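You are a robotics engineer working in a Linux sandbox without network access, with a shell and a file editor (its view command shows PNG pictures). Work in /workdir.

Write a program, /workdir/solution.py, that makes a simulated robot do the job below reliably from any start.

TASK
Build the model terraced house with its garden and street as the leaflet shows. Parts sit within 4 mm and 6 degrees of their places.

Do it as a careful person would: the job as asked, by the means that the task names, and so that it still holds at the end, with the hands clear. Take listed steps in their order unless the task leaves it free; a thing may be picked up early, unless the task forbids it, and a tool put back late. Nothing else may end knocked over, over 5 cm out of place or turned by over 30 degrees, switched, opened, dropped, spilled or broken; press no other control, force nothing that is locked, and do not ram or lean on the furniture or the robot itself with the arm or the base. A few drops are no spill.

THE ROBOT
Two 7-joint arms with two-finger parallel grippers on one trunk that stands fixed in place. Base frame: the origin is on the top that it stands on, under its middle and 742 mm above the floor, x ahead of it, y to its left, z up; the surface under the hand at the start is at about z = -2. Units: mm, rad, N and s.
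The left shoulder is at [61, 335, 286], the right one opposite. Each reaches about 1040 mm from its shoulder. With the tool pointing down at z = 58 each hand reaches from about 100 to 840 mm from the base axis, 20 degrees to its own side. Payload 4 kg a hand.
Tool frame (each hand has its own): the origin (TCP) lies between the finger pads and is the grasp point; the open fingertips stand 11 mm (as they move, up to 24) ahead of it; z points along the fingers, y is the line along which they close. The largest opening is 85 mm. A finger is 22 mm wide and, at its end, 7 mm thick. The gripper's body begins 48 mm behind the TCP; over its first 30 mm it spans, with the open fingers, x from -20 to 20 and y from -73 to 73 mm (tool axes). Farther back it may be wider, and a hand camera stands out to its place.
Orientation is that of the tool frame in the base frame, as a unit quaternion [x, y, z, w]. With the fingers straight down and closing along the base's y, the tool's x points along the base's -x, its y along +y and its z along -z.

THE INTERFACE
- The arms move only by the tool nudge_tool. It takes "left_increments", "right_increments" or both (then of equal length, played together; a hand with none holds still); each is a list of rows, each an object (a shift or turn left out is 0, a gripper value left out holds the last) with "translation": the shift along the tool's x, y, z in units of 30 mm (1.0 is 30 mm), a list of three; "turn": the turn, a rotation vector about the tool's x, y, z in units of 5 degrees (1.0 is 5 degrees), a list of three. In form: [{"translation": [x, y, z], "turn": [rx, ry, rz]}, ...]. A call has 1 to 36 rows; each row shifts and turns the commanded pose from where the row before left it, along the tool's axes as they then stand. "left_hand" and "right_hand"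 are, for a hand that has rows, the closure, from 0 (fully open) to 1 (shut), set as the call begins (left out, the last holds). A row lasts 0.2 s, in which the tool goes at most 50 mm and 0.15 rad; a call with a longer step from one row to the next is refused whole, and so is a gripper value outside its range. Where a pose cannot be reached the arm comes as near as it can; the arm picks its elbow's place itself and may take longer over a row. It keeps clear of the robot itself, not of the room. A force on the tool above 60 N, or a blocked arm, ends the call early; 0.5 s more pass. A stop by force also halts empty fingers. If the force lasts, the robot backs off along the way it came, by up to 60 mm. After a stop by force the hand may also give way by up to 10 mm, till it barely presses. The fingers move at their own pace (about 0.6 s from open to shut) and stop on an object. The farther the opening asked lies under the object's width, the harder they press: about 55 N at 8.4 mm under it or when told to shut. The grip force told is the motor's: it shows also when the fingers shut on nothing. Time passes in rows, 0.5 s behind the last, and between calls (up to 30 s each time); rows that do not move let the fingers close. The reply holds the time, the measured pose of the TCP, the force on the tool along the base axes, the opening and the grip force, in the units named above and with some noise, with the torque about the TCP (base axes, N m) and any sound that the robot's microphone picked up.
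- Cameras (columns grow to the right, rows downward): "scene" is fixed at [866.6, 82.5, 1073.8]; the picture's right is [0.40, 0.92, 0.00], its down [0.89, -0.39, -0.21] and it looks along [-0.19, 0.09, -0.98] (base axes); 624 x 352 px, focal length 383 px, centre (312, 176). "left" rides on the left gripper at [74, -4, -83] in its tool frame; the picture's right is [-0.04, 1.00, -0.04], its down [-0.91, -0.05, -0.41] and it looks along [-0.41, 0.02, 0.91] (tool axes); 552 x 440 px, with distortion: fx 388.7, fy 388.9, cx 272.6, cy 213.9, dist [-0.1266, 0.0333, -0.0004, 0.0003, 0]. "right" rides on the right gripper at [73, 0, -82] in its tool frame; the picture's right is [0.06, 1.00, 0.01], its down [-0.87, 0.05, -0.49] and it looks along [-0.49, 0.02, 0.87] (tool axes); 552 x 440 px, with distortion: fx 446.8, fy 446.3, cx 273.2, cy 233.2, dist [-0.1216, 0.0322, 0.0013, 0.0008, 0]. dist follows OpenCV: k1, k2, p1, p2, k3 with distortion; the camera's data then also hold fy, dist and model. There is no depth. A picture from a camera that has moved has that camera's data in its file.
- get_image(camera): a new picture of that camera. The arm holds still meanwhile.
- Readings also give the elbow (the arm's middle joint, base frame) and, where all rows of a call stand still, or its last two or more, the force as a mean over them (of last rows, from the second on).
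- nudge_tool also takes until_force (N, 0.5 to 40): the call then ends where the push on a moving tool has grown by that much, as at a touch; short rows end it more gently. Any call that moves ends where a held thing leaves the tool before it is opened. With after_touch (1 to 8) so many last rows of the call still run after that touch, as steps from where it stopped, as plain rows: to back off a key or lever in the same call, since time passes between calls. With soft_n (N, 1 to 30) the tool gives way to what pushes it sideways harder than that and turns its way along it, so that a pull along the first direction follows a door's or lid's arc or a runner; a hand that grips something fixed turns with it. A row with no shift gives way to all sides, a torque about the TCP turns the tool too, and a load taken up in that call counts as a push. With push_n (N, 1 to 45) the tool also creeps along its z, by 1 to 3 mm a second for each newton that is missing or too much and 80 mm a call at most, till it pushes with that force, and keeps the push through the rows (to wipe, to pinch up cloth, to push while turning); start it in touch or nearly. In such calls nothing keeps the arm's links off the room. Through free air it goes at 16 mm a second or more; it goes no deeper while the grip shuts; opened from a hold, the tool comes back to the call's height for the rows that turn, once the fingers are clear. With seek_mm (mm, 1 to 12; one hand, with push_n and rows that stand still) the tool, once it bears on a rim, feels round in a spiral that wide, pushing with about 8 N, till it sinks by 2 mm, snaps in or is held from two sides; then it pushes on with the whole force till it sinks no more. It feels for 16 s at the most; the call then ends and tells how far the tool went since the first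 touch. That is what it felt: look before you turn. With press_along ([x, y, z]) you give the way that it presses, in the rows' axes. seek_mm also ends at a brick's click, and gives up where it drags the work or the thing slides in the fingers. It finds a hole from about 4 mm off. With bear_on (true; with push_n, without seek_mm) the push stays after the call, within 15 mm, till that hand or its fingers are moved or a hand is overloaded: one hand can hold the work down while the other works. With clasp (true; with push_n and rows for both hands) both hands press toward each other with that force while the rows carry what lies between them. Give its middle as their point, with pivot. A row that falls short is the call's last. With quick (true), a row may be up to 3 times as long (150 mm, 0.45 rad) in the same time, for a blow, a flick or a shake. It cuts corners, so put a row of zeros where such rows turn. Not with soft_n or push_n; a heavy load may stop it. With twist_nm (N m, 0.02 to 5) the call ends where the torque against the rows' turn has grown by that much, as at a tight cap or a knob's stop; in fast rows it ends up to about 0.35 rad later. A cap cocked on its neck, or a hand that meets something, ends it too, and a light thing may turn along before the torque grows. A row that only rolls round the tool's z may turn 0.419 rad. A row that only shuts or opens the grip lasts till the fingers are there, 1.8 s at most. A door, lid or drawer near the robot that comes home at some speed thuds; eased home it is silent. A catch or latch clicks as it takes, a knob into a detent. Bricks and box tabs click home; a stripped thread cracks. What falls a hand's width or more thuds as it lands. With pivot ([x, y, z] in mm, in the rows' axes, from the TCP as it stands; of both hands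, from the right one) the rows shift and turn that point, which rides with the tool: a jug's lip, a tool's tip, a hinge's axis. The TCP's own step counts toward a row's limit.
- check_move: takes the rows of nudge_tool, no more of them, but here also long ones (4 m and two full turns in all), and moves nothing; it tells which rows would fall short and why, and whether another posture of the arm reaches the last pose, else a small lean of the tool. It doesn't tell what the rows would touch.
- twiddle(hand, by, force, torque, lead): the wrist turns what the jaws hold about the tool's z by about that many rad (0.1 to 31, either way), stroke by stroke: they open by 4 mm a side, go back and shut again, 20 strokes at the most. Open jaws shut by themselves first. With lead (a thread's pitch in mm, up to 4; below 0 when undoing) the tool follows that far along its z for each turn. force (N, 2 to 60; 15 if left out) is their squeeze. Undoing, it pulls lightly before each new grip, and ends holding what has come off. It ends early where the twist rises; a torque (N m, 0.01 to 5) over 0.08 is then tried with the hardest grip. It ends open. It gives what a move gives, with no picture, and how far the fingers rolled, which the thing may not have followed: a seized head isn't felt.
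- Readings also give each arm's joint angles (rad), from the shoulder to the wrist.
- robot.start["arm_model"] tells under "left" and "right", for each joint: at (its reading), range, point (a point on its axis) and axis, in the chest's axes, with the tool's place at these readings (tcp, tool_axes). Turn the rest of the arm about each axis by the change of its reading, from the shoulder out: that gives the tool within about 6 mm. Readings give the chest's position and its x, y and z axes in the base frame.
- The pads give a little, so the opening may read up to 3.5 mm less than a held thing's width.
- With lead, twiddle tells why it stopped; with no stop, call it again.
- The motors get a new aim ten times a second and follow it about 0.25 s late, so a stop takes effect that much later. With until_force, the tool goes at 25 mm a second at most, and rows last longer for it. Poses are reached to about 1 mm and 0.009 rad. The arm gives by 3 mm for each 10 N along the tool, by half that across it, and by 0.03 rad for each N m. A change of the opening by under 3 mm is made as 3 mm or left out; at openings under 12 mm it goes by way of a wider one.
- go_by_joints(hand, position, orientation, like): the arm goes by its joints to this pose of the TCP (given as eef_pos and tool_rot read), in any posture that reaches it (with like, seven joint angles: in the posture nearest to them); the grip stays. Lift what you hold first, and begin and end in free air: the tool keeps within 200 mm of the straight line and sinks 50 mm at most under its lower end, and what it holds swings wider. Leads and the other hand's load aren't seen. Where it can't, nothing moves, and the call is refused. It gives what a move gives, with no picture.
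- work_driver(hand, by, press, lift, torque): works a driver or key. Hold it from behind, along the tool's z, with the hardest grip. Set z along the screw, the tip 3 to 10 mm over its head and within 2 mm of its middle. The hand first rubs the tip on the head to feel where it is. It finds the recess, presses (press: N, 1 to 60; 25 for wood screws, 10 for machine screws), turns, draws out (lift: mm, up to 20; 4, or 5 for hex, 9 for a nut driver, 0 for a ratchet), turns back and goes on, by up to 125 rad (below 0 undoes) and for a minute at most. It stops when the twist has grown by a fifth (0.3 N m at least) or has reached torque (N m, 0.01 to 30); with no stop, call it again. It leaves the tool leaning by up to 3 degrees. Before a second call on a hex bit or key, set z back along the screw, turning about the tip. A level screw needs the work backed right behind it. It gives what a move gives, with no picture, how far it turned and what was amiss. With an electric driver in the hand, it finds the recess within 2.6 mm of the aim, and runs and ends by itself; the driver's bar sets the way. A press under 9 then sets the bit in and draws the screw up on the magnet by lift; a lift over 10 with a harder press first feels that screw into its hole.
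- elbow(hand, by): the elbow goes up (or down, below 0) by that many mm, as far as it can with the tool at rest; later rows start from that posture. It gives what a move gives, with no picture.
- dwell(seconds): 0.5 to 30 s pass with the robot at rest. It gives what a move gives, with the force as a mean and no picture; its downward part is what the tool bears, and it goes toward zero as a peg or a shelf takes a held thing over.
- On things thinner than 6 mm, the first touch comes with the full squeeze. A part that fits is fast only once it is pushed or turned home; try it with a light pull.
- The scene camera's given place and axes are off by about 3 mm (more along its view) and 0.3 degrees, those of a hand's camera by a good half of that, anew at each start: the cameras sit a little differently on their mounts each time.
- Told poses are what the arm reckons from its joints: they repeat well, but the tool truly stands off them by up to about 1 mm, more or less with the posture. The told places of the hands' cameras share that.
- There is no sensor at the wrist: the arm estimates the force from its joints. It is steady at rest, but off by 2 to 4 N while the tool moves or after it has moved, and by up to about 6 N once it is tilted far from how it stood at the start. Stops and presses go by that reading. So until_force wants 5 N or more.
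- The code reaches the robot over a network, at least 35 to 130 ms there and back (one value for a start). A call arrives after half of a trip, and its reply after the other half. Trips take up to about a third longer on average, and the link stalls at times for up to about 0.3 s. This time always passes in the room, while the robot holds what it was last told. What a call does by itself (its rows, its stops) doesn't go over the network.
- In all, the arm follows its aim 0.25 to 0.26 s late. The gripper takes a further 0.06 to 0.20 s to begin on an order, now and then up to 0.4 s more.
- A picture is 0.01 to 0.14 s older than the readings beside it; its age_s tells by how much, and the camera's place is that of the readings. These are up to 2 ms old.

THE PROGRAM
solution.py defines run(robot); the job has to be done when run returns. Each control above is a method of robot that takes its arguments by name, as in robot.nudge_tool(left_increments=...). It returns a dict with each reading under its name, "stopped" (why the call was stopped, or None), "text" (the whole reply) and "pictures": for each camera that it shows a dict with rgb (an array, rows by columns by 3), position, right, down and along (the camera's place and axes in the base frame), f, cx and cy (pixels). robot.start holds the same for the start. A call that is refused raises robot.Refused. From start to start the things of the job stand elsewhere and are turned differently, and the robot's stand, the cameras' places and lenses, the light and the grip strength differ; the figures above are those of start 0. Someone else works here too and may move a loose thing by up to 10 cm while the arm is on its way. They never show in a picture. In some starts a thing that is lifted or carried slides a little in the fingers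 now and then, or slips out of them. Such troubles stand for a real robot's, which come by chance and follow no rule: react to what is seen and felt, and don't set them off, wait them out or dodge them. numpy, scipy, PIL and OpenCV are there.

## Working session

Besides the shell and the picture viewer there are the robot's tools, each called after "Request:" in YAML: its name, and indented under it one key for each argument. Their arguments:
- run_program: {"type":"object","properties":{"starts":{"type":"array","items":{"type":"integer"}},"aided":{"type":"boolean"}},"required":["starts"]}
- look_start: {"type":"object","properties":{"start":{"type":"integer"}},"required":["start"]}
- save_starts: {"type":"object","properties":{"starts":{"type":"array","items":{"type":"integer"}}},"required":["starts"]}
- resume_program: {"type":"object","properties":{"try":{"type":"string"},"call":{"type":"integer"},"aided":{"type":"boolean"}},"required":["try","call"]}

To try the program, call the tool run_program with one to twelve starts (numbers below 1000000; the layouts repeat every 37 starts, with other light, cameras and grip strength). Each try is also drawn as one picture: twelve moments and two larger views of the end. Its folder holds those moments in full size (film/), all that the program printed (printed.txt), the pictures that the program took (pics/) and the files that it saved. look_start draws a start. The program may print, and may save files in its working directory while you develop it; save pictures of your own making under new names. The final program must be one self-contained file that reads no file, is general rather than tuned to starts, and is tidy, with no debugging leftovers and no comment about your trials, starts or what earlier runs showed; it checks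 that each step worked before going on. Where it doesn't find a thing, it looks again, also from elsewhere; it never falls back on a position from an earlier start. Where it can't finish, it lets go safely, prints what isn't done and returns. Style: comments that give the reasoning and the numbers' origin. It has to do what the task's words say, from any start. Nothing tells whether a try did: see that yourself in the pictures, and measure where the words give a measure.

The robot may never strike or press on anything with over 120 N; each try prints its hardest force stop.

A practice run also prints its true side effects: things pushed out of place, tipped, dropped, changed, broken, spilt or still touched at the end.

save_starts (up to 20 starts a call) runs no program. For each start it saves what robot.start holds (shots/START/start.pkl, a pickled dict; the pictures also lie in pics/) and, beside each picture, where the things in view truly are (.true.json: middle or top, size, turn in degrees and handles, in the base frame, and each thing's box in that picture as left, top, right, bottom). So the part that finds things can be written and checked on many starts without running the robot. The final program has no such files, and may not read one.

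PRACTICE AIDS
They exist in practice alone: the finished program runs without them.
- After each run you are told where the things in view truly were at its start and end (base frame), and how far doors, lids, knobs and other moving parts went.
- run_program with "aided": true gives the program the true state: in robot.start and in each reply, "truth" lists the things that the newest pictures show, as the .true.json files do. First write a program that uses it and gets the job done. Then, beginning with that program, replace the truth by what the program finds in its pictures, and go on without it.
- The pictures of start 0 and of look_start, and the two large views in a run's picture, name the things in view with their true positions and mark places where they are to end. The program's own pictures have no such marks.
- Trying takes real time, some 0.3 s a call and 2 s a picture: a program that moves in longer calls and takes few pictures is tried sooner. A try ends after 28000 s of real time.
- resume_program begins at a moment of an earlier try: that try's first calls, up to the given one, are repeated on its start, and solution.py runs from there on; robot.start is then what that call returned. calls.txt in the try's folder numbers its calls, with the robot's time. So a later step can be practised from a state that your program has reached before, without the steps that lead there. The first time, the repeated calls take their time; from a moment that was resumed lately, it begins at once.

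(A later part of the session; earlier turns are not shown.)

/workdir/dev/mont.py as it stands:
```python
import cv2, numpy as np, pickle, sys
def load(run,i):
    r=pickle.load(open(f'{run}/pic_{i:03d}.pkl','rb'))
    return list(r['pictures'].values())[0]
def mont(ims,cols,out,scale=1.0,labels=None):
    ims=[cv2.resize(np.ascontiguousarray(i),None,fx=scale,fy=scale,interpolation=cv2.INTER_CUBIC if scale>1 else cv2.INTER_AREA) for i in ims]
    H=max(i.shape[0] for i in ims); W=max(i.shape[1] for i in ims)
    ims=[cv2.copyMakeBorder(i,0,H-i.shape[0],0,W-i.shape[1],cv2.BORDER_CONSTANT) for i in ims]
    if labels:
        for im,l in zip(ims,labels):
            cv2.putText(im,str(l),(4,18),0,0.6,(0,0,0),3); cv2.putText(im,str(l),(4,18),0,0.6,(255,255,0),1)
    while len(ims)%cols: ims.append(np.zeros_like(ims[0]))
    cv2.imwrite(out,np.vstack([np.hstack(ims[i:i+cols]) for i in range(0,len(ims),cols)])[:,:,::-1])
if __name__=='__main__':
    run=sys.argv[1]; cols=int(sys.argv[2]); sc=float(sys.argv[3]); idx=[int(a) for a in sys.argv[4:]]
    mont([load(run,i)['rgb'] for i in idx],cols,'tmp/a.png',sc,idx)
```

```bash
cd /workdir && cat src/08_build.py dev/trace.py rs.sh lg.sh dev/ed.py
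```

```text
# ---------------------------------------------------------------------------------------------
# The build
# ---------------------------------------------------------------------------------------------

class Place(NamedTuple):
    """Where a part goes on the plot or the roof, and the top of the grooves or pegs that take it."""
    name: str
    position: tuple
    entry: float
    host: str = "plot"
    heading: float = 0.0


def storey(height, front, back):
    return [*[Place("plain wall", (side * HALF_FRONT, HOUSE_Y, height), POST_TOP, heading=np.pi / 2) for side in (1, -1)],
            Place(front, (0, HOUSE_Y - HALF_SIDE, height), POST_TOP), Place(back, (0, HOUSE_Y + HALF_SIDE, height), POST_TOP)]


# The leaflet's steps 2 to 10. Of step 3 the path comes first, while there is room beside it.
LEAFLET = [
    *storey(0, "door wall", "yard wall"),
    Place("path", (*PATH, 0), SHORT_PEG),
    Place("bay window", (*BAY, 0), LONG_PEG),
    Place("bay roof", (*BAY, 46), LONG_PEG),
    *storey(WALL_HEIGHT, "window wall", "window wall"),
    Place("roof", (0, HOUSE_Y, POST_TOP - PLUG), POST_TOP),
    Place("stack", (CHIMNEY_X, 0, CHIMNEY_Z), CHIMNEY_PEG, "roof"),
    *[Place("pot", (CHIMNEY_X, side, CHIMNEY_Z + 24), CHIMNEY_PEG, "roof") for side in (-11, 11)],
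    *[Place("railing", (*where, 0), SHORT_PEG) for where in RAILINGS],
    Place("tree", (*TREE, 0), SHORT_PEG),
    Place("pillar box", (*PILLAR_BOX, 0), SHORT_PEG),
    Place("lamp", (*LAMP, 0), SHORT_PEG),
]


class Builder(Table):
    """Fetches the parts and puts them in their places."""

    HOVER = 18.0                                         # mm over the pegs or grooves for the first look

    def host(self, place):
        return next(thing for thing in self.things if thing.name == place.host)

    def goal(self, place):
        return self.host(place).pose @ pose(np.array(place.position) * self.scale, place.heading * Z)

    def depth(self, place):
        """How far a part goes down its pegs or grooves."""
        return (place.entry - place.position[2]) * self.scale

    def access(self, part, where, rise):
        return Access(part.at(where), self.scale, self.obstacles(part), rise)

    # --- Taking hold and letting go ---

    def take(self, arm, part, stance):
        """Grips a part that stands or lies free, and lifts it clear of the ground."""
        part.pose = stance.tool @ stance.hold
        self.set_width(arm, min(stance.opening + 25, WIDEST))      # wider at first, to see past the fingers
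        inside = fingertip(stance.opening) - apply(stance.hold, part.shape.corners)[:, 2].min()
        self.go(arm, backed(stance.tool, min(inside, 25) + 20))
        self.move(arm, [arm.pose])
        view, seen = self.picture(arm), part.at(part.pose)
        others = self.obstacles(part)
        search(seen, [view], others, Play([], pose(seen.middle), (1.5, 1.5, 0), (0, 0, 1)), (BROAD, SOFT, SOFT), 60)
        fit([seen], [view], [Play([seen], pose(seen.middle), (1, 1, 0), (0, 0, 1))], others, (4, 3, 2))
        match = likelihood(seen, [view], others) / KIT.get(part.name, KIT["long wall"])[1]
        log("  hover", view.n, round(match, 2), seen.middle - part.middle, turn_between(part.pose, seen.pose) / DEG)
        if match < 0.45 or not near(seen.pose, part.pose, 4, 5):
            raise Mishap(f"the {part.name} is not where it was")
        part.pose, tool = seen.pose, seen.pose @ inv(stance.hold)
        self.set_width(arm, stance.opening)
        way_in = line(arm.pose, backed(tool, 25), 5) + line(backed(tool, 25), tool, 4)
        if self.move(arm, way_in + [tool], until_force=8) and not near(arm.pose, tool, 2, 2):
            raise Mishap(f"the fingers met something on their way to the {part.name}")
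        tips = apply(tool, box(PAD_HALF_WIDTH, stance.width / 2, [fingertip(stance.width)] * 2))
        clear = (tips - self.on_ground(tips))[:, 2].min()
        if clear < 2:
            # A flat part leaves no height to spare, so the ground is felt for. The tips swing down as they shut.
            swing = (fingertip(stance.width) - fingertip(arm.width)) * -tool[2, 2]
            if self.move(arm, line(arm.pose, raised(tool, -clear - swing - 3), 1.2), until_force=6):
                log("  ground", round(arm.pose[2, 3] - (tool[2, 3] - clear - swing), 2))
                tool = raised(tool, arm.pose[2, 3] + swing + 0.5 - tool[2, 3])
            self.settle(arm, tool)
        self.set_width(arm, 0)
        log("  shut", arm.width, round(stance.width, 1), (arm.pose - tool)[:3, 3])
        if not -3.5 < arm.width - stance.width < 2 or arm.width < 1.5:
            self.set_width(arm, stance.opening)
            raise Mishap(f"the fingers did not shut on the {part.name} as they should")
        arm.load, arm.grip, arm.hold = part, stance.hold, stance.hold
        self.move(arm, line(arm.pose, raised(tool, 6), 2) + line(raised(tool, 6), raised(tool, 30), 6))

    def let_go(self, arm, opening):
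        """Opens the fingers and draws them off the part."""
        part = arm.unload()
        self.set_width(arm, opening)
        self.move(arm, line(arm.pose, backed(arm.pose, 45), 10))
        return part

    def lower(self, arm, target):
        """Lowers the load straight down till it bears: slowly at first, and again where it is due to.
        Returns how far above the target it then is."""
        start, goal = arm.pose, target @ inv(arm.hold)
        drop = start[2, 3] - goal[2, 3]
        depths = [0.0]
        while depths[-1] < drop + 4:
            depths.append(depths[-1] + (3.5 if 7 < depths[-1] < drop - 12 else 1.2))
        before = arm.force  # DEV
        for first in range(1, len(depths), 10):          # each call steers back onto the line
            if self.move(arm, [raised(start, -depth) for depth in depths[first:first + 10]], until_force=6):
                break
            if arm.pose[2, 3] > start[2, 3] - depths[first:first + 10][-1] + 1.5:    # a touch as the call ended
                break
        log("  lower", round(drop, 1), "left", round(arm.pose[2, 3] - goal[2, 3], 1), arm.force - before, (arm.pose - start)[:2, 3])
        return arm.pose[2, 3] - goal[2, 3]

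    # --- Measuring a part in the hand against its place ---

    def watch(self, arm, tools, focus):
        """Brings the other hand's camera to where it sees the focus points from the side, clear of this arm
        at all of these poses."""
        watcher, target, things = self.other(arm), focus.mean(0), self.obstacles()
        postures = arm.postures(tools)
        bodies = [arm.body(tool, joints) for tool, joints in zip(tools, postures)]
        own_sight, options = unit(target - (tools[0] @ arm.mount)[:3, 3]), []
        for bearing, rise in itertools.product(np.arange(0, 360, 15) * DEG, np.array([22, 32, 42, 55]) * DEG):
            out = np.cos(rise) * np.array([np.cos(bearing), np.sin(bearing), np.tan(rise)])
            hidden = 1 - in_sight(target + 300 * out, focus, bodies[0][3], things + bodies[0][:3]).mean()
            for distance, roll in itertools.product((210, 260, 320, 390), (0, 1, -1)):
                # The camera hangs upside down, which keeps the wrist high.
                post = watcher.looking(target + distance * out, target, roll * np.cross(out, Z) - Z)
                cost = (3 * hidden + (out @ own_sight) ** 2 + distance / 250 + rise / 2 + 0.15 * abs(roll)
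                        + length((post - watcher.pose)[:3, 3]) / 1500)
                if watcher.stretch(post) < -15:
                    options.append((cost, len(options), post))
        for cost, _, post in sorted(options):
            hand = watcher.hand(post)
            if hand.gap(things, 30) >= 30 and hand.gap(sum(bodies, []), 50) >= 50 and watcher.strain([post], things) < 0.5:
                pieces = watcher.body(post, watcher.postures([post])[0])
                if all(piece.gap(sum(bodies, []), 50) >= 50 for piece in pieces) and self.travel(watcher, post):
                    log("  watch", round(cost, 2), (post @ watcher.mount)[:3, 3] - target)
                    self.move(watcher, [watcher.pose])
                    return True
        return False

    def carry_along(self, host, before):
        """Moves what is built on a host as the host has moved."""
        for part in [part for part, under in self.built.items() if under is host]:
            was, part.pose = part.pose, host.pose @ inv(before) @ part.pose
            self.carry_along(part, was)

    def measure(self, arm, host, focus):
        """Finds how the part sits in the fingers and where its place is. Both are taken from the same two
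        pictures, so that the cameras' and the arms' own errors cancel."""
        part, others, before = arm.load, self.obstacles() + [arm.load], host.pose
        views = own, side = self.picture(arm), self.picture(self.other(arm))
        spot, pinch = pose(focus.mean(0)), backed(arm.pose, 6 - fingertip(arm.width))
        # Flat pads let a part slide and pivot between them, but not shift or tilt toward either.
        wobble = 1.0 if part.name in ROUND else 0.0
        slip = arm.hold @ inv(arm.grip)
        part.pose = arm.pose @ pose(slip[:3, 3] * (1, wobble, 1), turn_between(np.eye(4), slip) * (wobble, 1, wobble)) @ arm.grip
        was = arm.pose @ arm.grip  # DEV
        search(host, [own], others, Play([], spot, (1.5, 1.5, 0), (0, 0, 0.4)), (BROAD, SOFT, SOFT, SHARP, SHARP), 80)
        seen = host.at(host.pose)                        # the two arms disagree by a few mm
        search(seen, [side], [other for other in others if other is not host], Play([], spot, 2, 0),
               (BROAD, SOFT, SOFT, SHARP, SHARP), 80)
        side.pose = host.pose @ inv(seen.pose) @ side.pose
        guesses = part.at(part.pose), part.at(raised(arm.pose @ arm.grip, -3))
        part.pose = max(guesses, key=lambda guess: search(
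            guess, views, self.obstacles(), Play([], pinch, (1.5, 0.3, 4), (wobble, 2, 0)),
            (BROAD, BROAD, SOFT, SOFT, SHARP, SHARP), 150)).pose
        plays = [Play([part], pinch, (1.5, 0.3, 1.5), (wobble, 1.5, 0)), Play([host], spot, (1.5, 1.5, 0.3), (0, 0, 0.5)),
                 Play([own], pinch, 0.2, 0.03), Play([side], spot, 1.0, 0.1)]
        fit([part, host], views, plays, others, (3, 2, 2, 1.5, 1.5), focus)
        log("  measure", own.n, "part", apply(inv(was), part.pose[:3, 3]), turn_between(np.eye(4), inv(was) @ part.pose) / DEG, "host", (host.pose - before)[:3, 3], round(turn_between(before, host.pose)[2] / DEG, 2), "side", apply(side.pose @ inv(side.arm.pose @ side.arm.mount), spot[:3, 3]) - spot[:3, 3], "m", np.array([likelihood(t, [v], others) for t in (part, host) for v in views]))
        arm.hold = inv(arm.pose) @ part.pose
        self.carry_along(host, before)
        snap(self, views, [part, host])  # DEV

    # --- One step of the leaflet ---

    def seat(self, arm, place, stance):
        """Carries the load to its place, lines it up, and lowers it home."""
        part, host, depth = arm.load, self.host(place), self.depth(place)
        way_round = inv(self.goal(place)) @ stance.tool @ stance.hold

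        def target(height=0.0):
            return raised(self.goal(place) @ way_round, height)

        def tool(height):
            return target(height) @ inv(arm.hold)

        foot = part.shape.corners[part.shape.corners[:, 2] < 0.1]
        focus = np.vstack([apply(target(depth + gap), foot[::1 + len(foot) // 8]) for gap in (0.5, 4)])
        tools = [tool(depth + 4), tool(depth + self.HOVER), tool(0)]
        self.go(arm, tools[1])
        if not self.watch(arm, tools, focus):
            dump(self, "watch", arm=arm.side, tools=tools, focus=focus)  # DEV
            raise Mishap(f"the other hand cannot get a view of the {part.name}")
        self.measure(arm, host, focus)
        for nudge in np.vstack([np.zeros((2, 3)), ring(0.7, 0, sides=4)[1:], ring(1.3, 0, sides=8)[1:]]):
            aside = pose(rotate(host.pose, nudge))
            for _ in range(3):
                self.settle(arm, aside @ tool(depth + 3))
                self.measure(arm, host, focus)
                off = apply(part.pose, foot) - apply(aside @ target(depth + 3), foot)
                log("  off", off.mean(0), length(off[:, :2]).max().round(2))
                if length(off[:, :2]).max() < 0.8:
                    break
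            self.settle(arm, aside @ tool(depth + 3))
            short = self.lower(arm, target())
            while 2 < short < depth - 4:
                short, before = self.lower(arm, target()), short
                if short > before - 1.5:
                    break
            views = self.picture(arm), self.picture(self.other(arm))
            heights = np.arange(-3, max(short, 0) + 8, 0.5)
            merits = Match(part.at(target(max(short - 3, 0))), views, self.obstacles())(np.array([target(height) for height in heights]))
            log("  short", round(short, 2), heights[merits.argmax()], merits.max().round(2), views[0].n)
            part.pose = target(short)  # DEV
            snap(self, views, [part, host])  # DEV
            if min(short, heights[merits.argmax()]) < 2.5 or part.name == 'roof':
                self.built[self.let_go(arm, stance.opening)], part.pose = host, target()
                return
            self.move(arm, line(arm.pose, raised(arm.pose, depth + 4 - short), 5))
        raise Mishap(f"the {part.name} does not go in")

    def restage(self, part, placing, least):
        """Sets a part down on a free spot of the mat, so turned that one grip takes it from there to its place."""
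        picking, others = self.access(part, part.pose, 30), self.obstacles(part)
        spots = apply(self.mat.pose, lattice(*(self.mat.shape.high[:2] - 45), 20))
        above = np.vstack([apply(other.pose, other.shape.cage[::3]) for other in others])
        above = above[above[:, 2] > self.mat.pose[2, 3] + 3, :2]
        room = np.array([length(above - spot[:2]).min() for spot in spots]) - length(part.shape.high[:2])
        stretch = np.min([length(spots - arm.shoulder) for arm in self.arms], axis=0)
        cost = np.where(room > 15, stretch / 4 + length(spots - placing.part.middle) / 8 - np.minimum(room, 50), np.inf)
        for _ in range(4):
            spot = spots[cost.argmin()]
            for heading in np.arange(0, period(part.name) or 1, np.pi / 4) if np.isfinite(cost.min()) else ():
                stage = pose(spot - placing.part.pose[:3, 3]) @ placing.part.pose @ pose(turn=heading * Z)
                staging = self.access(part, stage, 30)
                plan = best_grip(self.arms, placing, staging, least=least) and best_grip(self.arms, staging, picking)
                if plan:
                    _, arm, (down, up) = plan
                    log(" restage", spot, heading, arm.side)
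                    self.take(arm, part, up)
                    self.go(arm, raised(down.tool, 20))
                    self.lower(arm, down.tool @ down.hold)
                    self.let_go(arm, down.opening).pose = stage
                    return
            cost[length(spots - spot) < 60] = np.inf
        raise Unfinished(f"no hand can bring the {part.name} to its place")

    def fetch(self, place):
        """Picks up the handiest part for a place. Returns the arm and its stance at the place."""
        for _ in range(5):
            parts = [part for part in self.loose() if part.name == place.name]
            if not parts:
                raise Unfinished(f"no {place.name} is to be found")
            placing = self.access(parts[0], self.goal(place), self.depth(place) + self.HOVER)
            ideal = best_grip(self.arms, placing)
            if not ideal:
                raise Unfinished(f"no hand gets at the place of the {place.name}")
            plans = {part: best_grip(self.arms, placing, self.access(part, part.pose, 30), least=ideal.cost + 3.5)
                     for part in parts}
            part = min(parts, key=lambda part: plans[part].cost if plans[part] else np.inf)
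            if not self.review(plans[part].arm if plans[part] else self.nearer_arm(part.middle), part):
                continue
            if plans[part]:
                _, arm, (down, up) = plans[part]
                log(" plan", arm.side, part.middle, "w", round(up.width), "tip", apply(inv(up.hold), fingertip(up.width) * Z), "cost", round(up.cost, 2), round(down.cost, 2), "z", down.tool[:3, 2])
                self.take(arm, part, up)
                return arm, down
            self.restage(part, placing, ideal.cost + 3)
        raise Mishap(f"the {place.name} does not stay put")

    def build(self):
        self.survey()
        for place in LEAFLET[len(self.built):]:
            for attempt in range(4):
                log("==", place.name, attempt)
                dump(self, "step")  # DEV
                try:
                    arm, stance = self.fetch(place)
                    self.seat(arm, place, stance)
                    break
                except Mishap as mishap:
                    log("MISHAP", mishap)
                    if self.left.load or self.right.load:
                        raise


def run(robot):
    Builder(robot).build()

# ---- development only ----
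import pickle as _pk, time as _tm, traceback as _tb
np.set_printoptions(precision=2,suppress=True,linewidth=200,legacy='1.25')
_T0=_tm.time(); _S={'n':0,'t':0,'c':0,'truth':None}
def log(*a):
    with open('log.txt','a') as f: print(f"[{_S['c']} {_S['t']:.0f}s]",*a,file=f)
class _Spy:
    def __init__(s,r): s.r=r; s.start=r.start; s.Refused=r.Refused
    def __getattr__(s,n):
        def call(**k):
            r=getattr(s.r,n)(**k); _S['c']+=1; _S['t']=r.get('time_s',_S['t']); _S['truth']=r.get('truth',_S['truth']); _S['last']=r
            if n!='get_image':
                h=k.get('hand') or ('left' if 'left_increments' in k else 'right')
                with open('moves.txt','a') as f: print(_S['c'],_S['t'],n[:5],h[0],len(k.get(h+'_increments',[])),{a:b for a,b in k.items() if not isinstance(b,list)},r[h+'_eef_pos'],'F',r[h+'_ft_force'],'w',r[h+'_width'],r[h+'_grasp_force'],'q',np.array(r[h+'_joint angles']),r['stopped'] or '',[l for l in r['text'].split('\n') if 'sound' in l or 'heard' in l] or '',file=f)
            return r
        return call
_pic=Rig.picture
def _picture(self,arm=None):
    v=_pic(self,arm); r=_S['last']; v.n=_S['n']
    _pk.dump(dict(pictures=r['pictures'],truth=r.get('truth'),pose=v.pose,call=_S['c'],**state(self)),open(f"pic_{_S['n']:03d}.pkl",'wb')); _S['n']+=1
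    return v
Rig.picture=_picture
def snap(g,views,things):
    _pk.dump(dict(views=[(v.n,v.pose) for v in views],things=[(t.name,t.pose) for t in g.things],drawn=[g.things.index(t) for t in things],scale=g.scale),open(f"snap_{views[0].n:03d}.pkl",'wb'))
def state(g):
    return dict(things=[(t.name,t.pose) for t in g.things],scale=g.scale,built=[(g.things.index(a),g.things.index(b)) for a,b in g.built.items()],missing=g.missing,
        arms={a.side:dict(pose=a.pose,width=a.width,joints=a.joints,hold=a.hold,grip=a.grip,mount=a.mount,load=a.load and g.things.index(a.load)) for a in g.arms})
def dump(g,tag,**k): _pk.dump(dict(**state(g),**k),open(f"{tag}_{_S['c']}.pkl",'wb'))
_run=run
def run(robot):
    _pk.dump(robot.start,open('start.pkl','wb')); _S['truth']=robot.start.get('truth')
    try: _run(_Spy(robot))
    except Exception: log(_tb.format_exc()); print(_tb.format_exc()[-90:])
    print(f"real {_tm.time()-_T0:.0f} cpu {_tm.process_time():.0f} sim {_S['t']:.0f} pics {_S['n']}")
#!/bin/bash
# ./rs.sh RUN CALL [dev files]: build a solution that resumes from step_CALL.pkl of that run
cd /workdir; R=$1; C=$2; shift; shift
python3 - <<PY
import base64,re
src=open('dev/lib.py').read(); a=src.index('def restore'); b=src.index('class Run')
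blob=base64.b64encode(open('runs/$R/step_$C.pkl','rb').read())
open('tmp/resume.py','w').write('\n'+src[a:b]+f'''
def _survey(self):
    import base64,pickle
    restore(self,pickle.loads(base64.b64decode({blob!r}))); _S['c']+=$C
    for a in self.arms: a.read(self.robot.start)
Table.survey=_survey
_init=Rig.__init__
def _rig(self,robot):
    for c in ('left','right'): robot.start['pictures'][c]=robot.get_image(camera=c)['pictures'][c]
    _pk.dump(robot.start,open('start.pkl','wb'))
    _init(self,robot)
Rig.__init__=_rig
''')
PY
./mk.sh tmp/resume.py "$@"
#!/bin/bash
# ./lg.sh RUN [from-pattern]: compact log
sed -n "/${2:-==}/,\$p" /workdir/runs/$1/log.txt | sed '/Traceback/,$d' | tr -s ' ' | sed 's/\[ /[/g; s/ \]/]/g; s/ [0-9]*s\]/]/' | cut -c1-200
def sub(f,a,b,n=1):
    s=open(f).read(); assert s.count(a)>=1,(f,a); open(f,'w').write(s.replace(a,b) if n==0 else s.replace(a,b,n))
def cut(f,a,b,new):
    s=open(f).read(); i=s.index(a); j=s.index(b,i) if b else len(s); open(f,'w').write(s[:i]+new+s[j:])
```

```bash
cd /workdir && ./lg.sh 014_start38 | head -120; cat dev/lib.py | head -80
```

```text
[87] == plain wall 0
[91] review plain wall 1.0 1.17 [-0.22 -0.46 -0.3] 21
[91] plan right [579.39 -284.69 29.47] w 4 tip [0. 0. 41.02] cost 0.0 0.06 z [0. 0. -1.]
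[96] hover 22 1.14 [-0.54 -0.05 0.] [0. 0. 0.]
[99] shut 3.5 3.8 [-0.56 -0.35 -0.55]
[104] watch 2.01 [-148.35 256.95 119.87]
[107] measure 23 part [-0.01 -0.05 0.19] [0. 0.42 0.] host [0.69 -0.05 -0.05] 0.02 side [2.6 3.04 -0.49] m [0.52 0.51 0.58 0.48]
[116] measure 25 part [0.36 -0.01 -0.17] [-0. -0.27 -0.] host [0.03 -0.44 0.03] -0.05 side [2.52 2.84 -0.43] m [0.51 0.53 0.56 0.46]
[116] off [-0.71 0.32 -0.38] 0.88
[125] measure 27 part [0.28 -0.11 -0.19] [-0. -0.12 -0.] host [-0.22 0.52 -0.07] -0.02 side [2.37 3.45 -0.48] m [0.54 0.53 0.57 0.46]
[125] off [-0.03 -0.63 0.26] 0.9
[134] measure 29 part [0.39 -0.1 -0.42] [0. -0.23 0.] host [0.26 -0.12 0.05] 0.02 side [2.56 3.33 -0.47] m [0.5 0.53 0.56 0.46]
[134] off [-0.35 0.29 -0.31] 0.58
[147] lower 126.8 left 0.9 [-0.2 1.3 4.5] [0. -0.1]
[149] short 0.88 4.5 0.34 31
[151] == plain wall 0
[155] review plain wall 1.0 1.07 [0.1 -0.22 -0.09] 33
[155] plan right [404.71 -274.26 29.47] w 4 tip [0. 0. 41.02] cost 0.01 0.0 z [0. 0. -1.]
[160] hover 34 1.1 [-0.5 -0.09 0.] [0. 0. 0.08]
[163] shut 3.5 3.8 [0.2 0.15 -0.05]
[168] watch 2.0 [-76.79 286.59 119.87]
[171] measure 35 part [-0.09 -0.06 -0.74] [-0. -0.21 -0.] host [-0.51 -0.21 -0.31] 0.12 side [3.38 1.88 -0.28] m [0.51 0.62 0.55 0.49]
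[180] measure 37 part [-0.21 -0.09 -0.93] [-0. -0.23 -0.] host [-0.07 0.28 -0.15] 0.05 side [3.44 2.18 -0.64] m [0.5 0.51 0.54 0.49]
[180] off [-1.18 0.38 -0.77] 1.3
[190] measure 39 part [-0.1 -0.09 -1.36] [0. -0.07 -0.] host [0.03 -0.27 -0.09] -0.05 side [3.39 1.9 -0.63] m [0.6 0.54 0.54 0.48]
[190] off [0.88 0.49 -0.4] 1.15
[199] measure 41 part [-0.06 -0.08 -1.35] [0. -0.12 -0.] host [0.06 0.1 -0.05] -0.03 side [3.39 1.97 -0.66] m [0.56 0.55 0.54 0.48]
[199] off [0.08 0.31 0.46] 0.4
[211] lower 126.3 left 1.3 [-1.1 0.7 2.1] [0.4 0.1]
[213] short 1.25 3.5 0.39 43
[215] == door wall 0
[219] review door wall 1.0 1.09 [0.1 -0.22 -0.09] 45
[219] plan right [471.41 -132.26 29.47] w 4 tip [-1.79 -0. 50.95] cost 0.01 0.34 z [-0.01 0.09 -1.]
[224] hover 46 1.05 [0.08 0.19 0.] [0. 0. 0.06]
[227] shut 3.5 3.8 [0.02 -0.13 0.1]
[232] watch 2.39 [76.79 286.59 119.87]
[235] measure 47 part [0.18 0.02 -1.27] [0. -0.45 -0.] host [0.69 -0.28 0.03] 0.21 side [3.55 1.41 -1.1] m [0.55 0.69 0.56 0.49]
[244] measure 49 part [0.65 -0.03 -1.33] [-0. -0.41 0.] host [-0.08 0.02 0.05] -0.05 side [3.43 1.38 -1.13] m [0.66 0.64 0.58 0.49]
[244] off [0.56 0.16 0.11] 0.62
[257] lower 127.4 left 0.8 [1.4 2.1 0.7] [0.6 -0.9]
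[259] short 0.81 0.5 0.43 51
[261] == yard wall 0
[265] review yard wall 1.0 1.06 [0.44 0.4 -0.08] 53
[265] plan right [521.78 -132.94 29.47] w 4 tip [0. 0. 41.02] cost 0.0 0.0 z [0. 0. -1.]
[270] hover 54 1.05 [-0.03 -0.14 0.] [0. 0. 0.09]
[273] shut 3.5 3.8 [-0.25 0.28 0.15]
[278] watch 1.89 [148.35 256.95 119.87]
[281] measure 55 part [0.24 -0.09 -0.41] [0. 0.18 0.] host [-0.07 0.74 0.06] 0.23 side [3.34 0.83 -0.9] m [0.69 0.61 0.53 0.49]
[288] measure 57 part [0.21 -0.1 -0.41] [0. 0.11 0.] host [-0.31 0.31 0.32] -0.13 side [2.93 1.13 -0.66] m [0.68 0.57 0.52 0.49]
[288] off [-0.68 0.07 -0.06] 0.79
[300] lower 127.1 left 2.0 [-1.1 -1.1 2.9] [0.2 -0.1]
[301] lower 2.0 left 1.9 [0.1 0.2 -0.7] [0.1 -0.1]
[303] short 1.93 5.0 0.39 59
[305] == path 0
[309] review path 1.0 1.25 [0.52 -1.67 0.33] 61
[309] plan left [648. 525.24 -3.38] w 24 tip [0. -3.92 3.01] cost 0.09 0.32 z [-0.17 -0.03 -0.98]
[314] hover 62 1.33 [-0.2 -0.62 0.] [-0. 0. -0.14]
[324] shut 24.3 24.4 [0.03 0.19 0.]
[333] watch 2.54 [148.35 -256.95 119.87]
[336] measure 63 part [-0.02 -0.33 -1.95] [-0.14 0. -0.] host [-2.27 -0.38 0.38] 0.05 side [-1.09 -1.32 -0.15] m [0.5 0.26 0.52 0.39]
[345] measure 65 part [0.07 -0.13 -1.68] [-0.65 -0. 0.] host [0.02 0.04 0.33] -0.03 side [-1.27 -1.29 0.12] m [0.49 0.27 0.54 0.39]
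[345] off [-0.24 -0.49 0.03] 0.59
[354] lower 14.4 left 0.6 [0.8 -0.1 1.3] [-0.3 -0.4]
[356] short 0.55 2.0 0.38 67
[358] == bay window 0
[362] review bay window 1.0 0.96 [-0.71 -0.71 -0.53] 69
[362] plan left [632.14 257.02 20.55] w 45 tip [0. -4.96 11.23] cost 0.09 1.59 z [-0.26 -0.04 -0.97]
[367] hover 70 1.03 [-1.38 -0.94 0.] [-0. -0. -0.44]
[370] shut 44.8 45.1 [-0.54 0.28 0.17]
[376] watch 2.79 [148.35 -256.95 119.87]
[379] measure 71 part [0.09 -0. -0.62] [-0.91 0. 0.] host [0.44 0.26 0.59] -0.04 side [-0.97 -1.22 -0.16] m [0.77 0.25 0.58 0.41]
[387] measure 73 part [0.08 0.29 -0.21] [-0.11 0. 0.] host [0.02 0.04 0.32] 0.02 side [-0.9 -1.21 0.36] m [0.73 0.25 0.57 0.42]
[387] off [0.05 -0.8 -0.53] 0.86
[396] measure 75 part [0.03 0.2 -0.] [-0.02 0. -0.] host [0.12 -0.29 0.11] 0.04 side [-0.75 -1.59 0.65] m [0.73 0.25 0.58 0.41]
[396] off [0.41 0.59 0.71] 0.8
[406] measure 77 part [0.07 0.26 -0.02] [-0.08 -0. 0.] host [-0.11 0.28 0.03] -0.04 side [-0.86 -1.29 0.5] m [0.72 0.23 0.57 0.4]
[406] off [0.37 -0.6 0.57] 0.79
[417] lower 55.4 left 0.6 [-0.3 -0.4 0.9] [-0.2 0.5]
[419] short 0.59 0.5 0.53 79
[421] == bay roof 0
[425] review bay roof 1.0 1.16 [-0.61 -1.31 -0.17] 81
[425] plan left [581.42 316.71 4.13] w 49 tip [0. -6.48 3.01] cost 0.07 1.69 z [-0.17 -0.03 -0.98]
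[430] hover 82 1.24 [-1.7 -1.37 0.] [0. -0. 0.09]
[433] ground 0.8
[441] shut 48.8 48.8 [0.62 0.78 0.57]
[447] watch 3.26 [148.35 -256.95 119.87]
[450] measure 83 part [-0.05 0.12 -0.44] [0.1 0. 0.] host [-0.6 -0.46 -0.38] 0.02 side [-1.2 -1.97 1.15] m [0.79 0.05 0.55 0.39]
[459] measure 85 part [-0.05 0.1 -0.57] [-0.07 0. -0.] host [0.14 0.17 -0.11] -0.1 side [-1.09 -1.81 1.05] m [0.71 0.04 0.58 0.41]
[459] off [-0.87 0.32 -0.31] 1.05
[469] measure 87 part [-0.09 0.06 -0.67] [-0.04 -0. -0.] host [0.15 -0.01 0.08] 0.12 side [-0.87 -1.82 1.11] m [0.74 0.04 0.57 0.39]
[469] off [0.13 -0.46 -0.32] 0.52
[479] lower 12.6 left 0.8 [0.8 1.3 1.4] [0. 0.1]
[481] short 0.78 1.0 0.72 89
[483] == plain wall 0
[487] review plain wall 1.0 1.06 [0.39 0.06 -0.28] 91
[487] plan right [485.02 -257.09 29.47] w 4 tip [0. 0. 41.02] cost 0.18 0.06 z [0. 0. -1.]
[492] hover 92 1.15 [0.11 0.19 0.] [0. 0. 0.06]
[495] shut 3.5 3.8 [-0.23 0.2 -0.45]
[502] watch 2.01 [-148.35 256.95 119.87]
[505] measure 93 part [-0.16 -0.04 1.26] [0. 0.2 0.] host [2.38 0.12 -0.16] -0.08 side [2.53 3.02 1.12] m [0.51 0.54 0.51 0.49]
[514] measure 95 part [-0.56 -0.02 0.58] [-0. 0.69 -0.] host [0.02 -0.13 -0.25] -0.0 side [2.6 2.93 0.73] m [0.41 0.56 0.48 0.48]
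[514] off [-0.65 0.18 -0.52] 0.91
[524] measure 97 part [-0.48 -0.01 0.53] [0. 0.31 0.] host [-0.24 0.4 -0.23] 0.02 side [2.32 3.27 0.65] m [0.46 0.52 0.47 0.48]
[524] off [-0.23 0.25 0.26] 0.34
[533] lower 65.4 left 1.3 [-0.2 1.1 -2.1] [0. 0.2]
[535] short 1.35 -1.0 0.33 99
[537] == plain wall 0
[541] review plain wall 1.0 1.07 [0.2 0.52 0.23] 101
[541] plan right [507.91 -278.16 29.47] w 4 tip [0. 0. 41.02] cost 0.0 0.0 z [0. 0. -1.]
[546] hover 102 1.12 [-0.33 0.12 0.] [0. 0. 0.14]
[549] shut 3.5 3.8 [0.31 0.24 -0.05]
[554] watch 2.01 [-76.79 286.59 119.87]
[557] measure 103 part [0.58 -0.05 -0.31] [-0. -0.81 -0.] host [-0.62 0.34 -0.26] 0.11 side [3.41 1.82 0.34] m [0.43 0.65 0.51 0.46]
[566] measure 105 part [0.08 -0.07 -0.55] [0. -0.38 -0.] host [-0.03 -0.21 -0.24] 0.02 side [3.43 1.64 0.07] m [0.43 0.5 0.5 0.45]
[566] off [0.07 -0.61 -0.31] 0.7
[577] lower 65.6 left 1.2 [1.4 -2.2 3.1] [0.6 0.4]
[579] short 1.17 0.5 0.41 107
[581] == window wall 0
[585] review window wall 1.0 1.04 [0.12 0.66 -0.39] 109
[585] plan right [385.39 -144.12 29.47] w 4 tip [0. 0. 41.02] cost 0.0 0.01 z [0. 0. -1.]
import glob, pickle, sys, time
for _f in sorted(glob.glob('/workdir/src/*.py')): exec(compile(open(_f).read(),_f,'exec'))
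from mont import mont
log=print
np.set_printoptions(precision=2,suppress=True,linewidth=160)
def oldview(run,i,start,width=85.2):
    r=pickle.load(open(f'/workdir/runs/{run}/pic_{i:03d}.pkl','rb')); h,p=list(r['pictures'].items())[0]
    s=pickle.load(open(f'/workdir/shots/{start}/start.pkl','rb'))
    v=View(p); v.camera=h; v.truth=r.get('truth')
    if h!='scene':
        T=pose(s[h+'_eef_pos'],Rotation.from_quat(s[h+'_tool_rot']).as_rotvec())
        v.mount=inv(T)@View(s['pictures'][h]).pose
        v.tool=v.pose@inv(v.mount); v.hands=[Thing('hand',hand_shape(width),v.tool)]
    return v
def overlay(v,things,others=(),zoom=2,crop=None,size=None):
    P=[]
    for t in things:
        pts,st=v.outline(t,[*things,*others]); P.append(v.project(pts)[0])
    P=np.vstack(P); lo=np.zeros(2); hi=v.size
    if crop is not None:
        Q=P if crop is True else v.project(apply(crop.pose,crop.shape.corners))[0]
        if len(Q):
            c=(Q.min(0)+Q.max(0))/2; r=min((Q.max(0)-Q.min(0)).max()/2+12,300); lo=c-r; hi=c+r
            if size: zoom=size/(2*r)
    M=np.array([[zoom,0,-lo[0]*zoom],[0,zoom,-lo[1]*zoom]])
    im=cv2.warpAffine(v.rgb,M,tuple(np.round((hi-lo)*zoom).astype(int)),flags=cv2.INTER_CUBIC)
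    for p in (P-lo)*zoom: cv2.circle(im,tuple(np.round(p*16).astype(int)),14,(0,255,255),-1,cv2.LINE_AA,4)
    return im
NAMES={'model house plot':'plot','yard wall':'yard wall','front door wall':'door wall','two window wall':'window wall','plain brick wall':'plain wall','bay window':'bay window','bay roof':'bay roof','slate roof':'roof','chimney stack':'stack','chimney pot':'pot','tiled path':'path','garden railing':'railing'}
SC=[.992,.937,.945,.963,.940,.996,.988,.926,.943,.975,.963,.978]
def truth_things(T,s):
    out=[]
    for t in T:
        if t['name'] not in NAMES: continue
        n=NAMES[t['name']]; sh=model(n,s); R=pose(turn=(0,0,t['yaw']*DEG))
        c=np.array(t['centre']); c[2]=t['foot_top_z'][0]-sh.low[2]+sh.middle[2]
        th=Thing(n,sh,pose(c)@R@pose(-sh.middle)); th.t=t; out.append(th)
    return out
def ortho(V,T,xs,ys,z=0,res=1.0,grid=50):
    gx,gy=np.meshgrid(np.arange(*xs,res),np.arange(*ys,res)[::-1]); P=apply(T,np.stack([gx,gy,gx*0+z],-1).reshape(-1,3))
    best=np.full(len(P),1e9); out=np.zeros((len(P),3),np.uint8)
    for v in V:
        ok=v.covers(P); px=v.project(P)[0]; d=length((P-v.eye)[:,:2])+1000*((px[:,1]>270)&(abs(px[:,0]-296)>120))*(v.camera!='scene')+500*(v.camera=='scene')
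        k=ok&(d<best); best[k]=d[k]
        out[k]=cv2.remap(v.rgb,px.reshape(*gx.shape,2).astype(np.float32),None,cv2.INTER_LINEAR).reshape(-1,3)[k]
    im=out.reshape(*gx.shape,3).copy()
    for x in range(-1000,1001,grid):
        u=int((x-xs[0])/res); cv2.line(im,(u,0),(u,8),(255,255,0),1); cv2.putText(im,str(x),(u+2,20),0,0.4,(255,255,0),1)
        w=int((ys[1]-x)/res); cv2.line(im,(0,w),(8,w),(255,255,0),1); cv2.putText(im,str(x),(10,w+4),0,0.4,(255,255,0),1)
        for y in range(-1000,1001,grid): cv2.circle(im,(u,int((ys[1]-y)/res)),1,(255,255,0),-1)
    return im
class Replay:
    def __init__(s,run):
        s.dir=glob.glob(f'/workdir/runs/{run}')[0]; s.start=pickle.load(open(s.dir+'/start.pkl','rb')); s.rig=Rig(s); s.count=len(glob.glob(s.dir+'/pic_*.pkl'))
    def get_image(s,camera): return s.d
    def view(s,i,told=True):
        d=s.d=pickle.load(open(f'{s.dir}/pic_{i:03d}.pkl','rb')); cam=list(d['pictures'])[0]
        for a in s.rig.arms:
            k=d['arms'][a.side]; a.pose,a.width,a.joints=k['pose'],k['width'],k['joints']
        v=Rig.picture(s.rig,getattr(s.rig,cam,None)); v.camera=cam; v.truth=d['truth']; v.d=d; v.n=i
        if not told: v.pose=d['pose']
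        return v
def world(st,pre='w'):
    r=Replay(f'008_start{st}'); g=r.rig=TOP(r); g.dbg={}
    W,g.scale,trims=pickle.load(open(f'/workdir/tmp/{pre}{st}.pkl','rb'))
    for a,t in zip(g.arms,trims): a.trim=t
    g.things=[Thing(n,Shape([(box(900, 900, (-30, 0)), "wood")], pitch=100) if n=='table' else model(n,1.0 if n=='leaflet' else g.scale),p) for n,p in W]
    g.plot,g.mat,g.leaflet=g.things[:3]
    V=[r.view(i) for i in range(2,19) if i!=10]
    return r,g,V
TOP=Table

def restore(g,d):
    g.scale=d['scale']
    g.things=[Thing(n,Shape([(box(900, 900, (-30, 0)), "wood")], pitch=100) if n=='table' else model(n,1.0 if n=='leaflet' else g.scale),p) for n,p in d['things']]
    if len(g.things)>2: g.plot,g.mat,g.leaflet=g.things[:3]
    g.built={g.things[a]:g.things[b] for a,b in d['built']}; g.missing=list(d['missing'])
    for a in g.arms:
        k=d['arms'][a.side]; a.pose,a.width,a.joints,a.hold,a.mount=k['pose'],k['width'],k['joints'],k['hold'],k['mount']; a.grip=k.get('grip',a.hold); a.load=k['load'] and g.things[k['load']]
class Run:
```

```bash
cd /workdir && awk '$1>=376 && $1<=418' runs/014_start38/moves.txt | cut -c1-170; sed -n 80,120p dev/lib.py
```

```text
376 478.1 nudge r 3 {} [614.3, -44.8, 190.7] F [-1.6, 0.2, 0.2] w 20.0 0.1 q [ 0.08  1.12 -0.13  0.71 -0.68  1.68 -1.03]  
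377 478.9 nudge r 1 {} [614.5, -45.1, 190.4] F [-1.6, 0.1, 0.2] w 20.0 0.0 q [ 0.08  1.13 -0.13  0.71 -0.68  1.68 -1.03]  
380 481.0 nudge l 4 {} [536.1, 122.9, 98.0] F [0.6, -0.4, 0.1] w 44.8 78.3 q [ 0.31  0.87 -0.03  1.23 -0.12  1.28 -0.45]  
381 481.7 nudge l 1 {} [536.0, 122.7, 99.2] F [0.6, -0.7, 0.3] w 44.8 78.6 q [ 0.32  0.87 -0.03  1.23 -0.12  1.29 -0.46]  
382 482.5 nudge l 1 {} [535.9, 122.8, 98.2] F [0.6, -0.6, 0.3] w 44.8 78.3 q [ 0.31  0.87 -0.03  1.25 -0.12  1.27 -0.45]  
383 483.2 nudge l 1 {} [536.0, 122.8, 98.9] F [-1.4, -0.6, 0.8] w 44.8 78.6 q [ 0.32  0.87 -0.03  1.23 -0.11  1.29 -0.46]  
384 484.0 nudge l 1 {} [535.6, 124.1, 99.0] F [-0.3, 0.2, 0.6] w 44.8 78.3 q [ 0.31  0.87 -0.03  1.24 -0.12  1.28 -0.46]  
385 484.7 nudge l 1 {} [536.4, 122.3, 97.3] F [-0.1, 0.1, 0.2] w 44.8 78.3 q [ 0.31  0.87 -0.03  1.23 -0.12  1.28 -0.45]  
388 486.1 nudge l 1 {} [535.3, 123.0, 98.5] F [-0.1, -0.1, 0.5] w 44.8 78.6 q [ 0.33  0.86 -0.02  1.26 -0.11  1.25 -0.46]  
389 486.9 nudge l 1 {} [536.8, 123.2, 99.0] F [0.2, -1.2, 1.2] w 44.8 78.3 q [ 0.32  0.86 -0.03  1.25 -0.12  1.26 -0.46]  
390 487.6 nudge l 1 {} [535.5, 122.6, 97.9] F [-0.2, -0.8, 1.0] w 44.8 78.3 q [ 0.32  0.86 -0.02  1.25 -0.11  1.26 -0.46]  
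391 488.4 nudge l 1 {} [535.4, 122.8, 98.9] F [-0.1, -0.8, 0.5] w 44.8 78.5 q [ 0.32  0.86 -0.02  1.25 -0.11  1.26 -0.46]  
392 489.1 nudge l 1 {} [536.6, 123.0, 98.7] F [-0.4, -0.3, 1.1] w 44.8 78.4 q [ 0.32  0.86 -0.03  1.25 -0.12  1.26 -0.46]  
393 489.9 nudge l 1 {} [535.1, 122.6, 99.6] F [-1.4, -1.2, 1.2] w 44.8 78.2 q [ 0.33  0.86 -0.02  1.26 -0.11  1.26 -0.46]  
394 490.6 nudge l 1 {} [536.3, 123.4, 98.6] F [-1.3, -0.3, 0.5] w 44.8 78.2 q [ 0.32  0.86 -0.03  1.25 -0.12  1.26 -0.46]  
397 492.1 nudge l 1 {} [536.3, 122.3, 99.7] F [-0.7, -0.8, 0.5] w 44.8 78.8 q [ 0.32  0.86 -0.03  1.25 -0.12  1.27 -0.46]  
398 492.8 nudge l 1 {} [535.1, 123.2, 97.4] F [-0.7, 0.0, -0.7] w 44.8 79.2 q [ 0.32  0.86 -0.03  1.26 -0.11  1.25 -0.46]  
399 493.6 nudge l 1 {} [535.2, 122.2, 99.5] F [-0.6, 0.5, -0.4] w 44.8 78.4 q [ 0.32  0.86 -0.02  1.26 -0.11  1.25 -0.46]  
400 494.4 nudge l 1 {} [536.3, 123.7, 98.5] F [-0.5, -0.3, -0.2] w 44.8 78.5 q [ 0.32  0.87 -0.03  1.25 -0.11  1.27 -0.45]  
401 495.1 nudge l 1 {} [535.3, 122.1, 99.5] F [-1.6, -0.1, 0.4] w 44.8 78.5 q [ 0.32  0.85 -0.02  1.26 -0.11  1.25 -0.46]  
402 495.9 nudge l 1 {} [536.0, 123.5, 97.7] F [-0.9, 0.7, 0.8] w 44.8 78.7 q [ 0.32  0.86 -0.03  1.25 -0.12  1.26 -0.46]  
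403 496.6 nudge l 1 {} [536.2, 122.1, 98.9] F [-0.5, -0.1, 0.7] w 44.8 78.5 q [ 0.33  0.87 -0.02  1.24 -0.11  1.27 -0.46]  
404 497.4 nudge l 1 {} [536.0, 122.3, 98.6] F [-0.5, -0.1, 0.4] w 44.8 78.3 q [ 0.32  0.86 -0.03  1.26 -0.11  1.25 -0.46]  
407 498.8 nudge l 1 {} [536.0, 123.4, 99.8] F [-0.1, -0.6, 0.9] w 44.8 78.2 q [ 0.32  0.85 -0.02  1.26 -0.11  1.25 -0.46]  
408 499.6 nudge l 1 {} [535.5, 123.0, 98.2] F [0.0, 0.2, 0.9] w 44.8 78.6 q [ 0.32  0.86 -0.03  1.25 -0.12  1.26 -0.46]  
409 500.3 nudge l 1 {} [535.4, 123.1, 98.9] F [0.6, -0.3, 0.5] w 44.8 78.1 q [ 0.32  0.86 -0.03  1.25 -0.11  1.26 -0.46]  
410 501.0 nudge l 1 {} [536.4, 121.9, 98.0] F [-0.5, 0.5, 0.4] w 44.8 78.7 q [ 0.32  0.86 -0.03  1.26 -0.11  1.25 -0.46]  
411 501.8 nudge l 1 {} [534.9, 123.2, 99.0] F [0.8, -1.0, 0.4] w 44.8 78.4 q [ 0.32  0.86 -0.03  1.25 -0.12  1.26 -0.46]  
412 502.5 nudge l 1 {} [536.5, 122.9, 98.7] F [0.1, -0.4, 0.9] w 44.8 78.0 q [ 0.32  0.86 -0.03  1.26 -0.11  1.25 -0.46]  
413 503.3 nudge l 1 {} [535.2, 123.5, 99.6] F [0.0, -0.3, 0.4] w 44.8 78.7 q [ 0.33  0.86 -0.02  1.25 -0.11  1.27 -0.47]  
414 504.1 nudge l 1 {} [536.4, 122.7, 97.8] F [-0.4, 0.0, 0.8] w 44.8 78.2 q [ 0.32  0.87 -0.03  1.25 -0.12  1.26 -0.46]  
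415 506.6 nudge l 10 {'until_force': 6} [536.6, 122.4, 76.7] F [-0.1, -2.0, 1.2] w 44.8 78.2 q [ 0.32  0.89 -0.03  1.26 -0.12  1.22 -0.46]  
416 509.1 nudge l 10 {'until_force': 6} [536.0, 122.4, 48.3] F [0.5, -0.6, 0.9] w 44.8 79.2 q [ 0.32  0.93 -0.03  1.28 -0.12  1.16 -0.45]  
417 511.4 nudge l 9 {'until_force': 6} [536.2, 123.2, 43.0] F [-0.7, -0.4, 1.7] w 44.8 78.6 q [ 0.32  0.94 -0.03  1.28 -0.12  1.15 -0.45] stopped in row 8 (left hand): th
class Run:
    def __init__(s,run):
        s.dir=glob.glob(f'/workdir/runs/{run}')[0]; s.start=pickle.load(open(s.dir+'/start.pkl','rb')); s.g=Builder(s)
    def get_image(s,camera): return s.d
    def load(s,name):
        s.d=pickle.load(open(f'{s.dir}/{name}.pkl','rb')); restore(s.g,s.d); return s.d
    def view(s,i):
        d=s.load(f'pic_{i:03d}'); cam=list(d['pictures'])[0]
        v=Rig.picture(s.g,getattr(s.g,cam,None)); v.camera=cam; v.truth=d['truth']; v.n=i
        return v
def snap(*a,**k): pass
dump=snap
```

```bash
cd /workdir && sed -n 380,400p runs/014_start38/calls.txt | cut -c1-420
```

```text
380 481.0 s nudge_tool
381 481.7 s nudge_tool
382 482.5 s nudge_tool
383 483.2 s nudge_tool
384 484.0 s nudge_tool
385 484.7 s nudge_tool
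386 484.8 s get_image
387 484.8 s get_image
388 486.1 s nudge_tool
389 486.9 s nudge_tool
390 487.6 s nudge_tool
391 488.4 s nudge_tool
392 489.1 s nudge_tool
393 489.9 s nudge_tool
394 490.6 s nudge_tool
395 490.7 s get_image
396 490.8 s get_image
397 492.1 s nudge_tool
398 492.8 s nudge_tool
399 493.6 s nudge_tool
400 494.4 s nudge_tool
```

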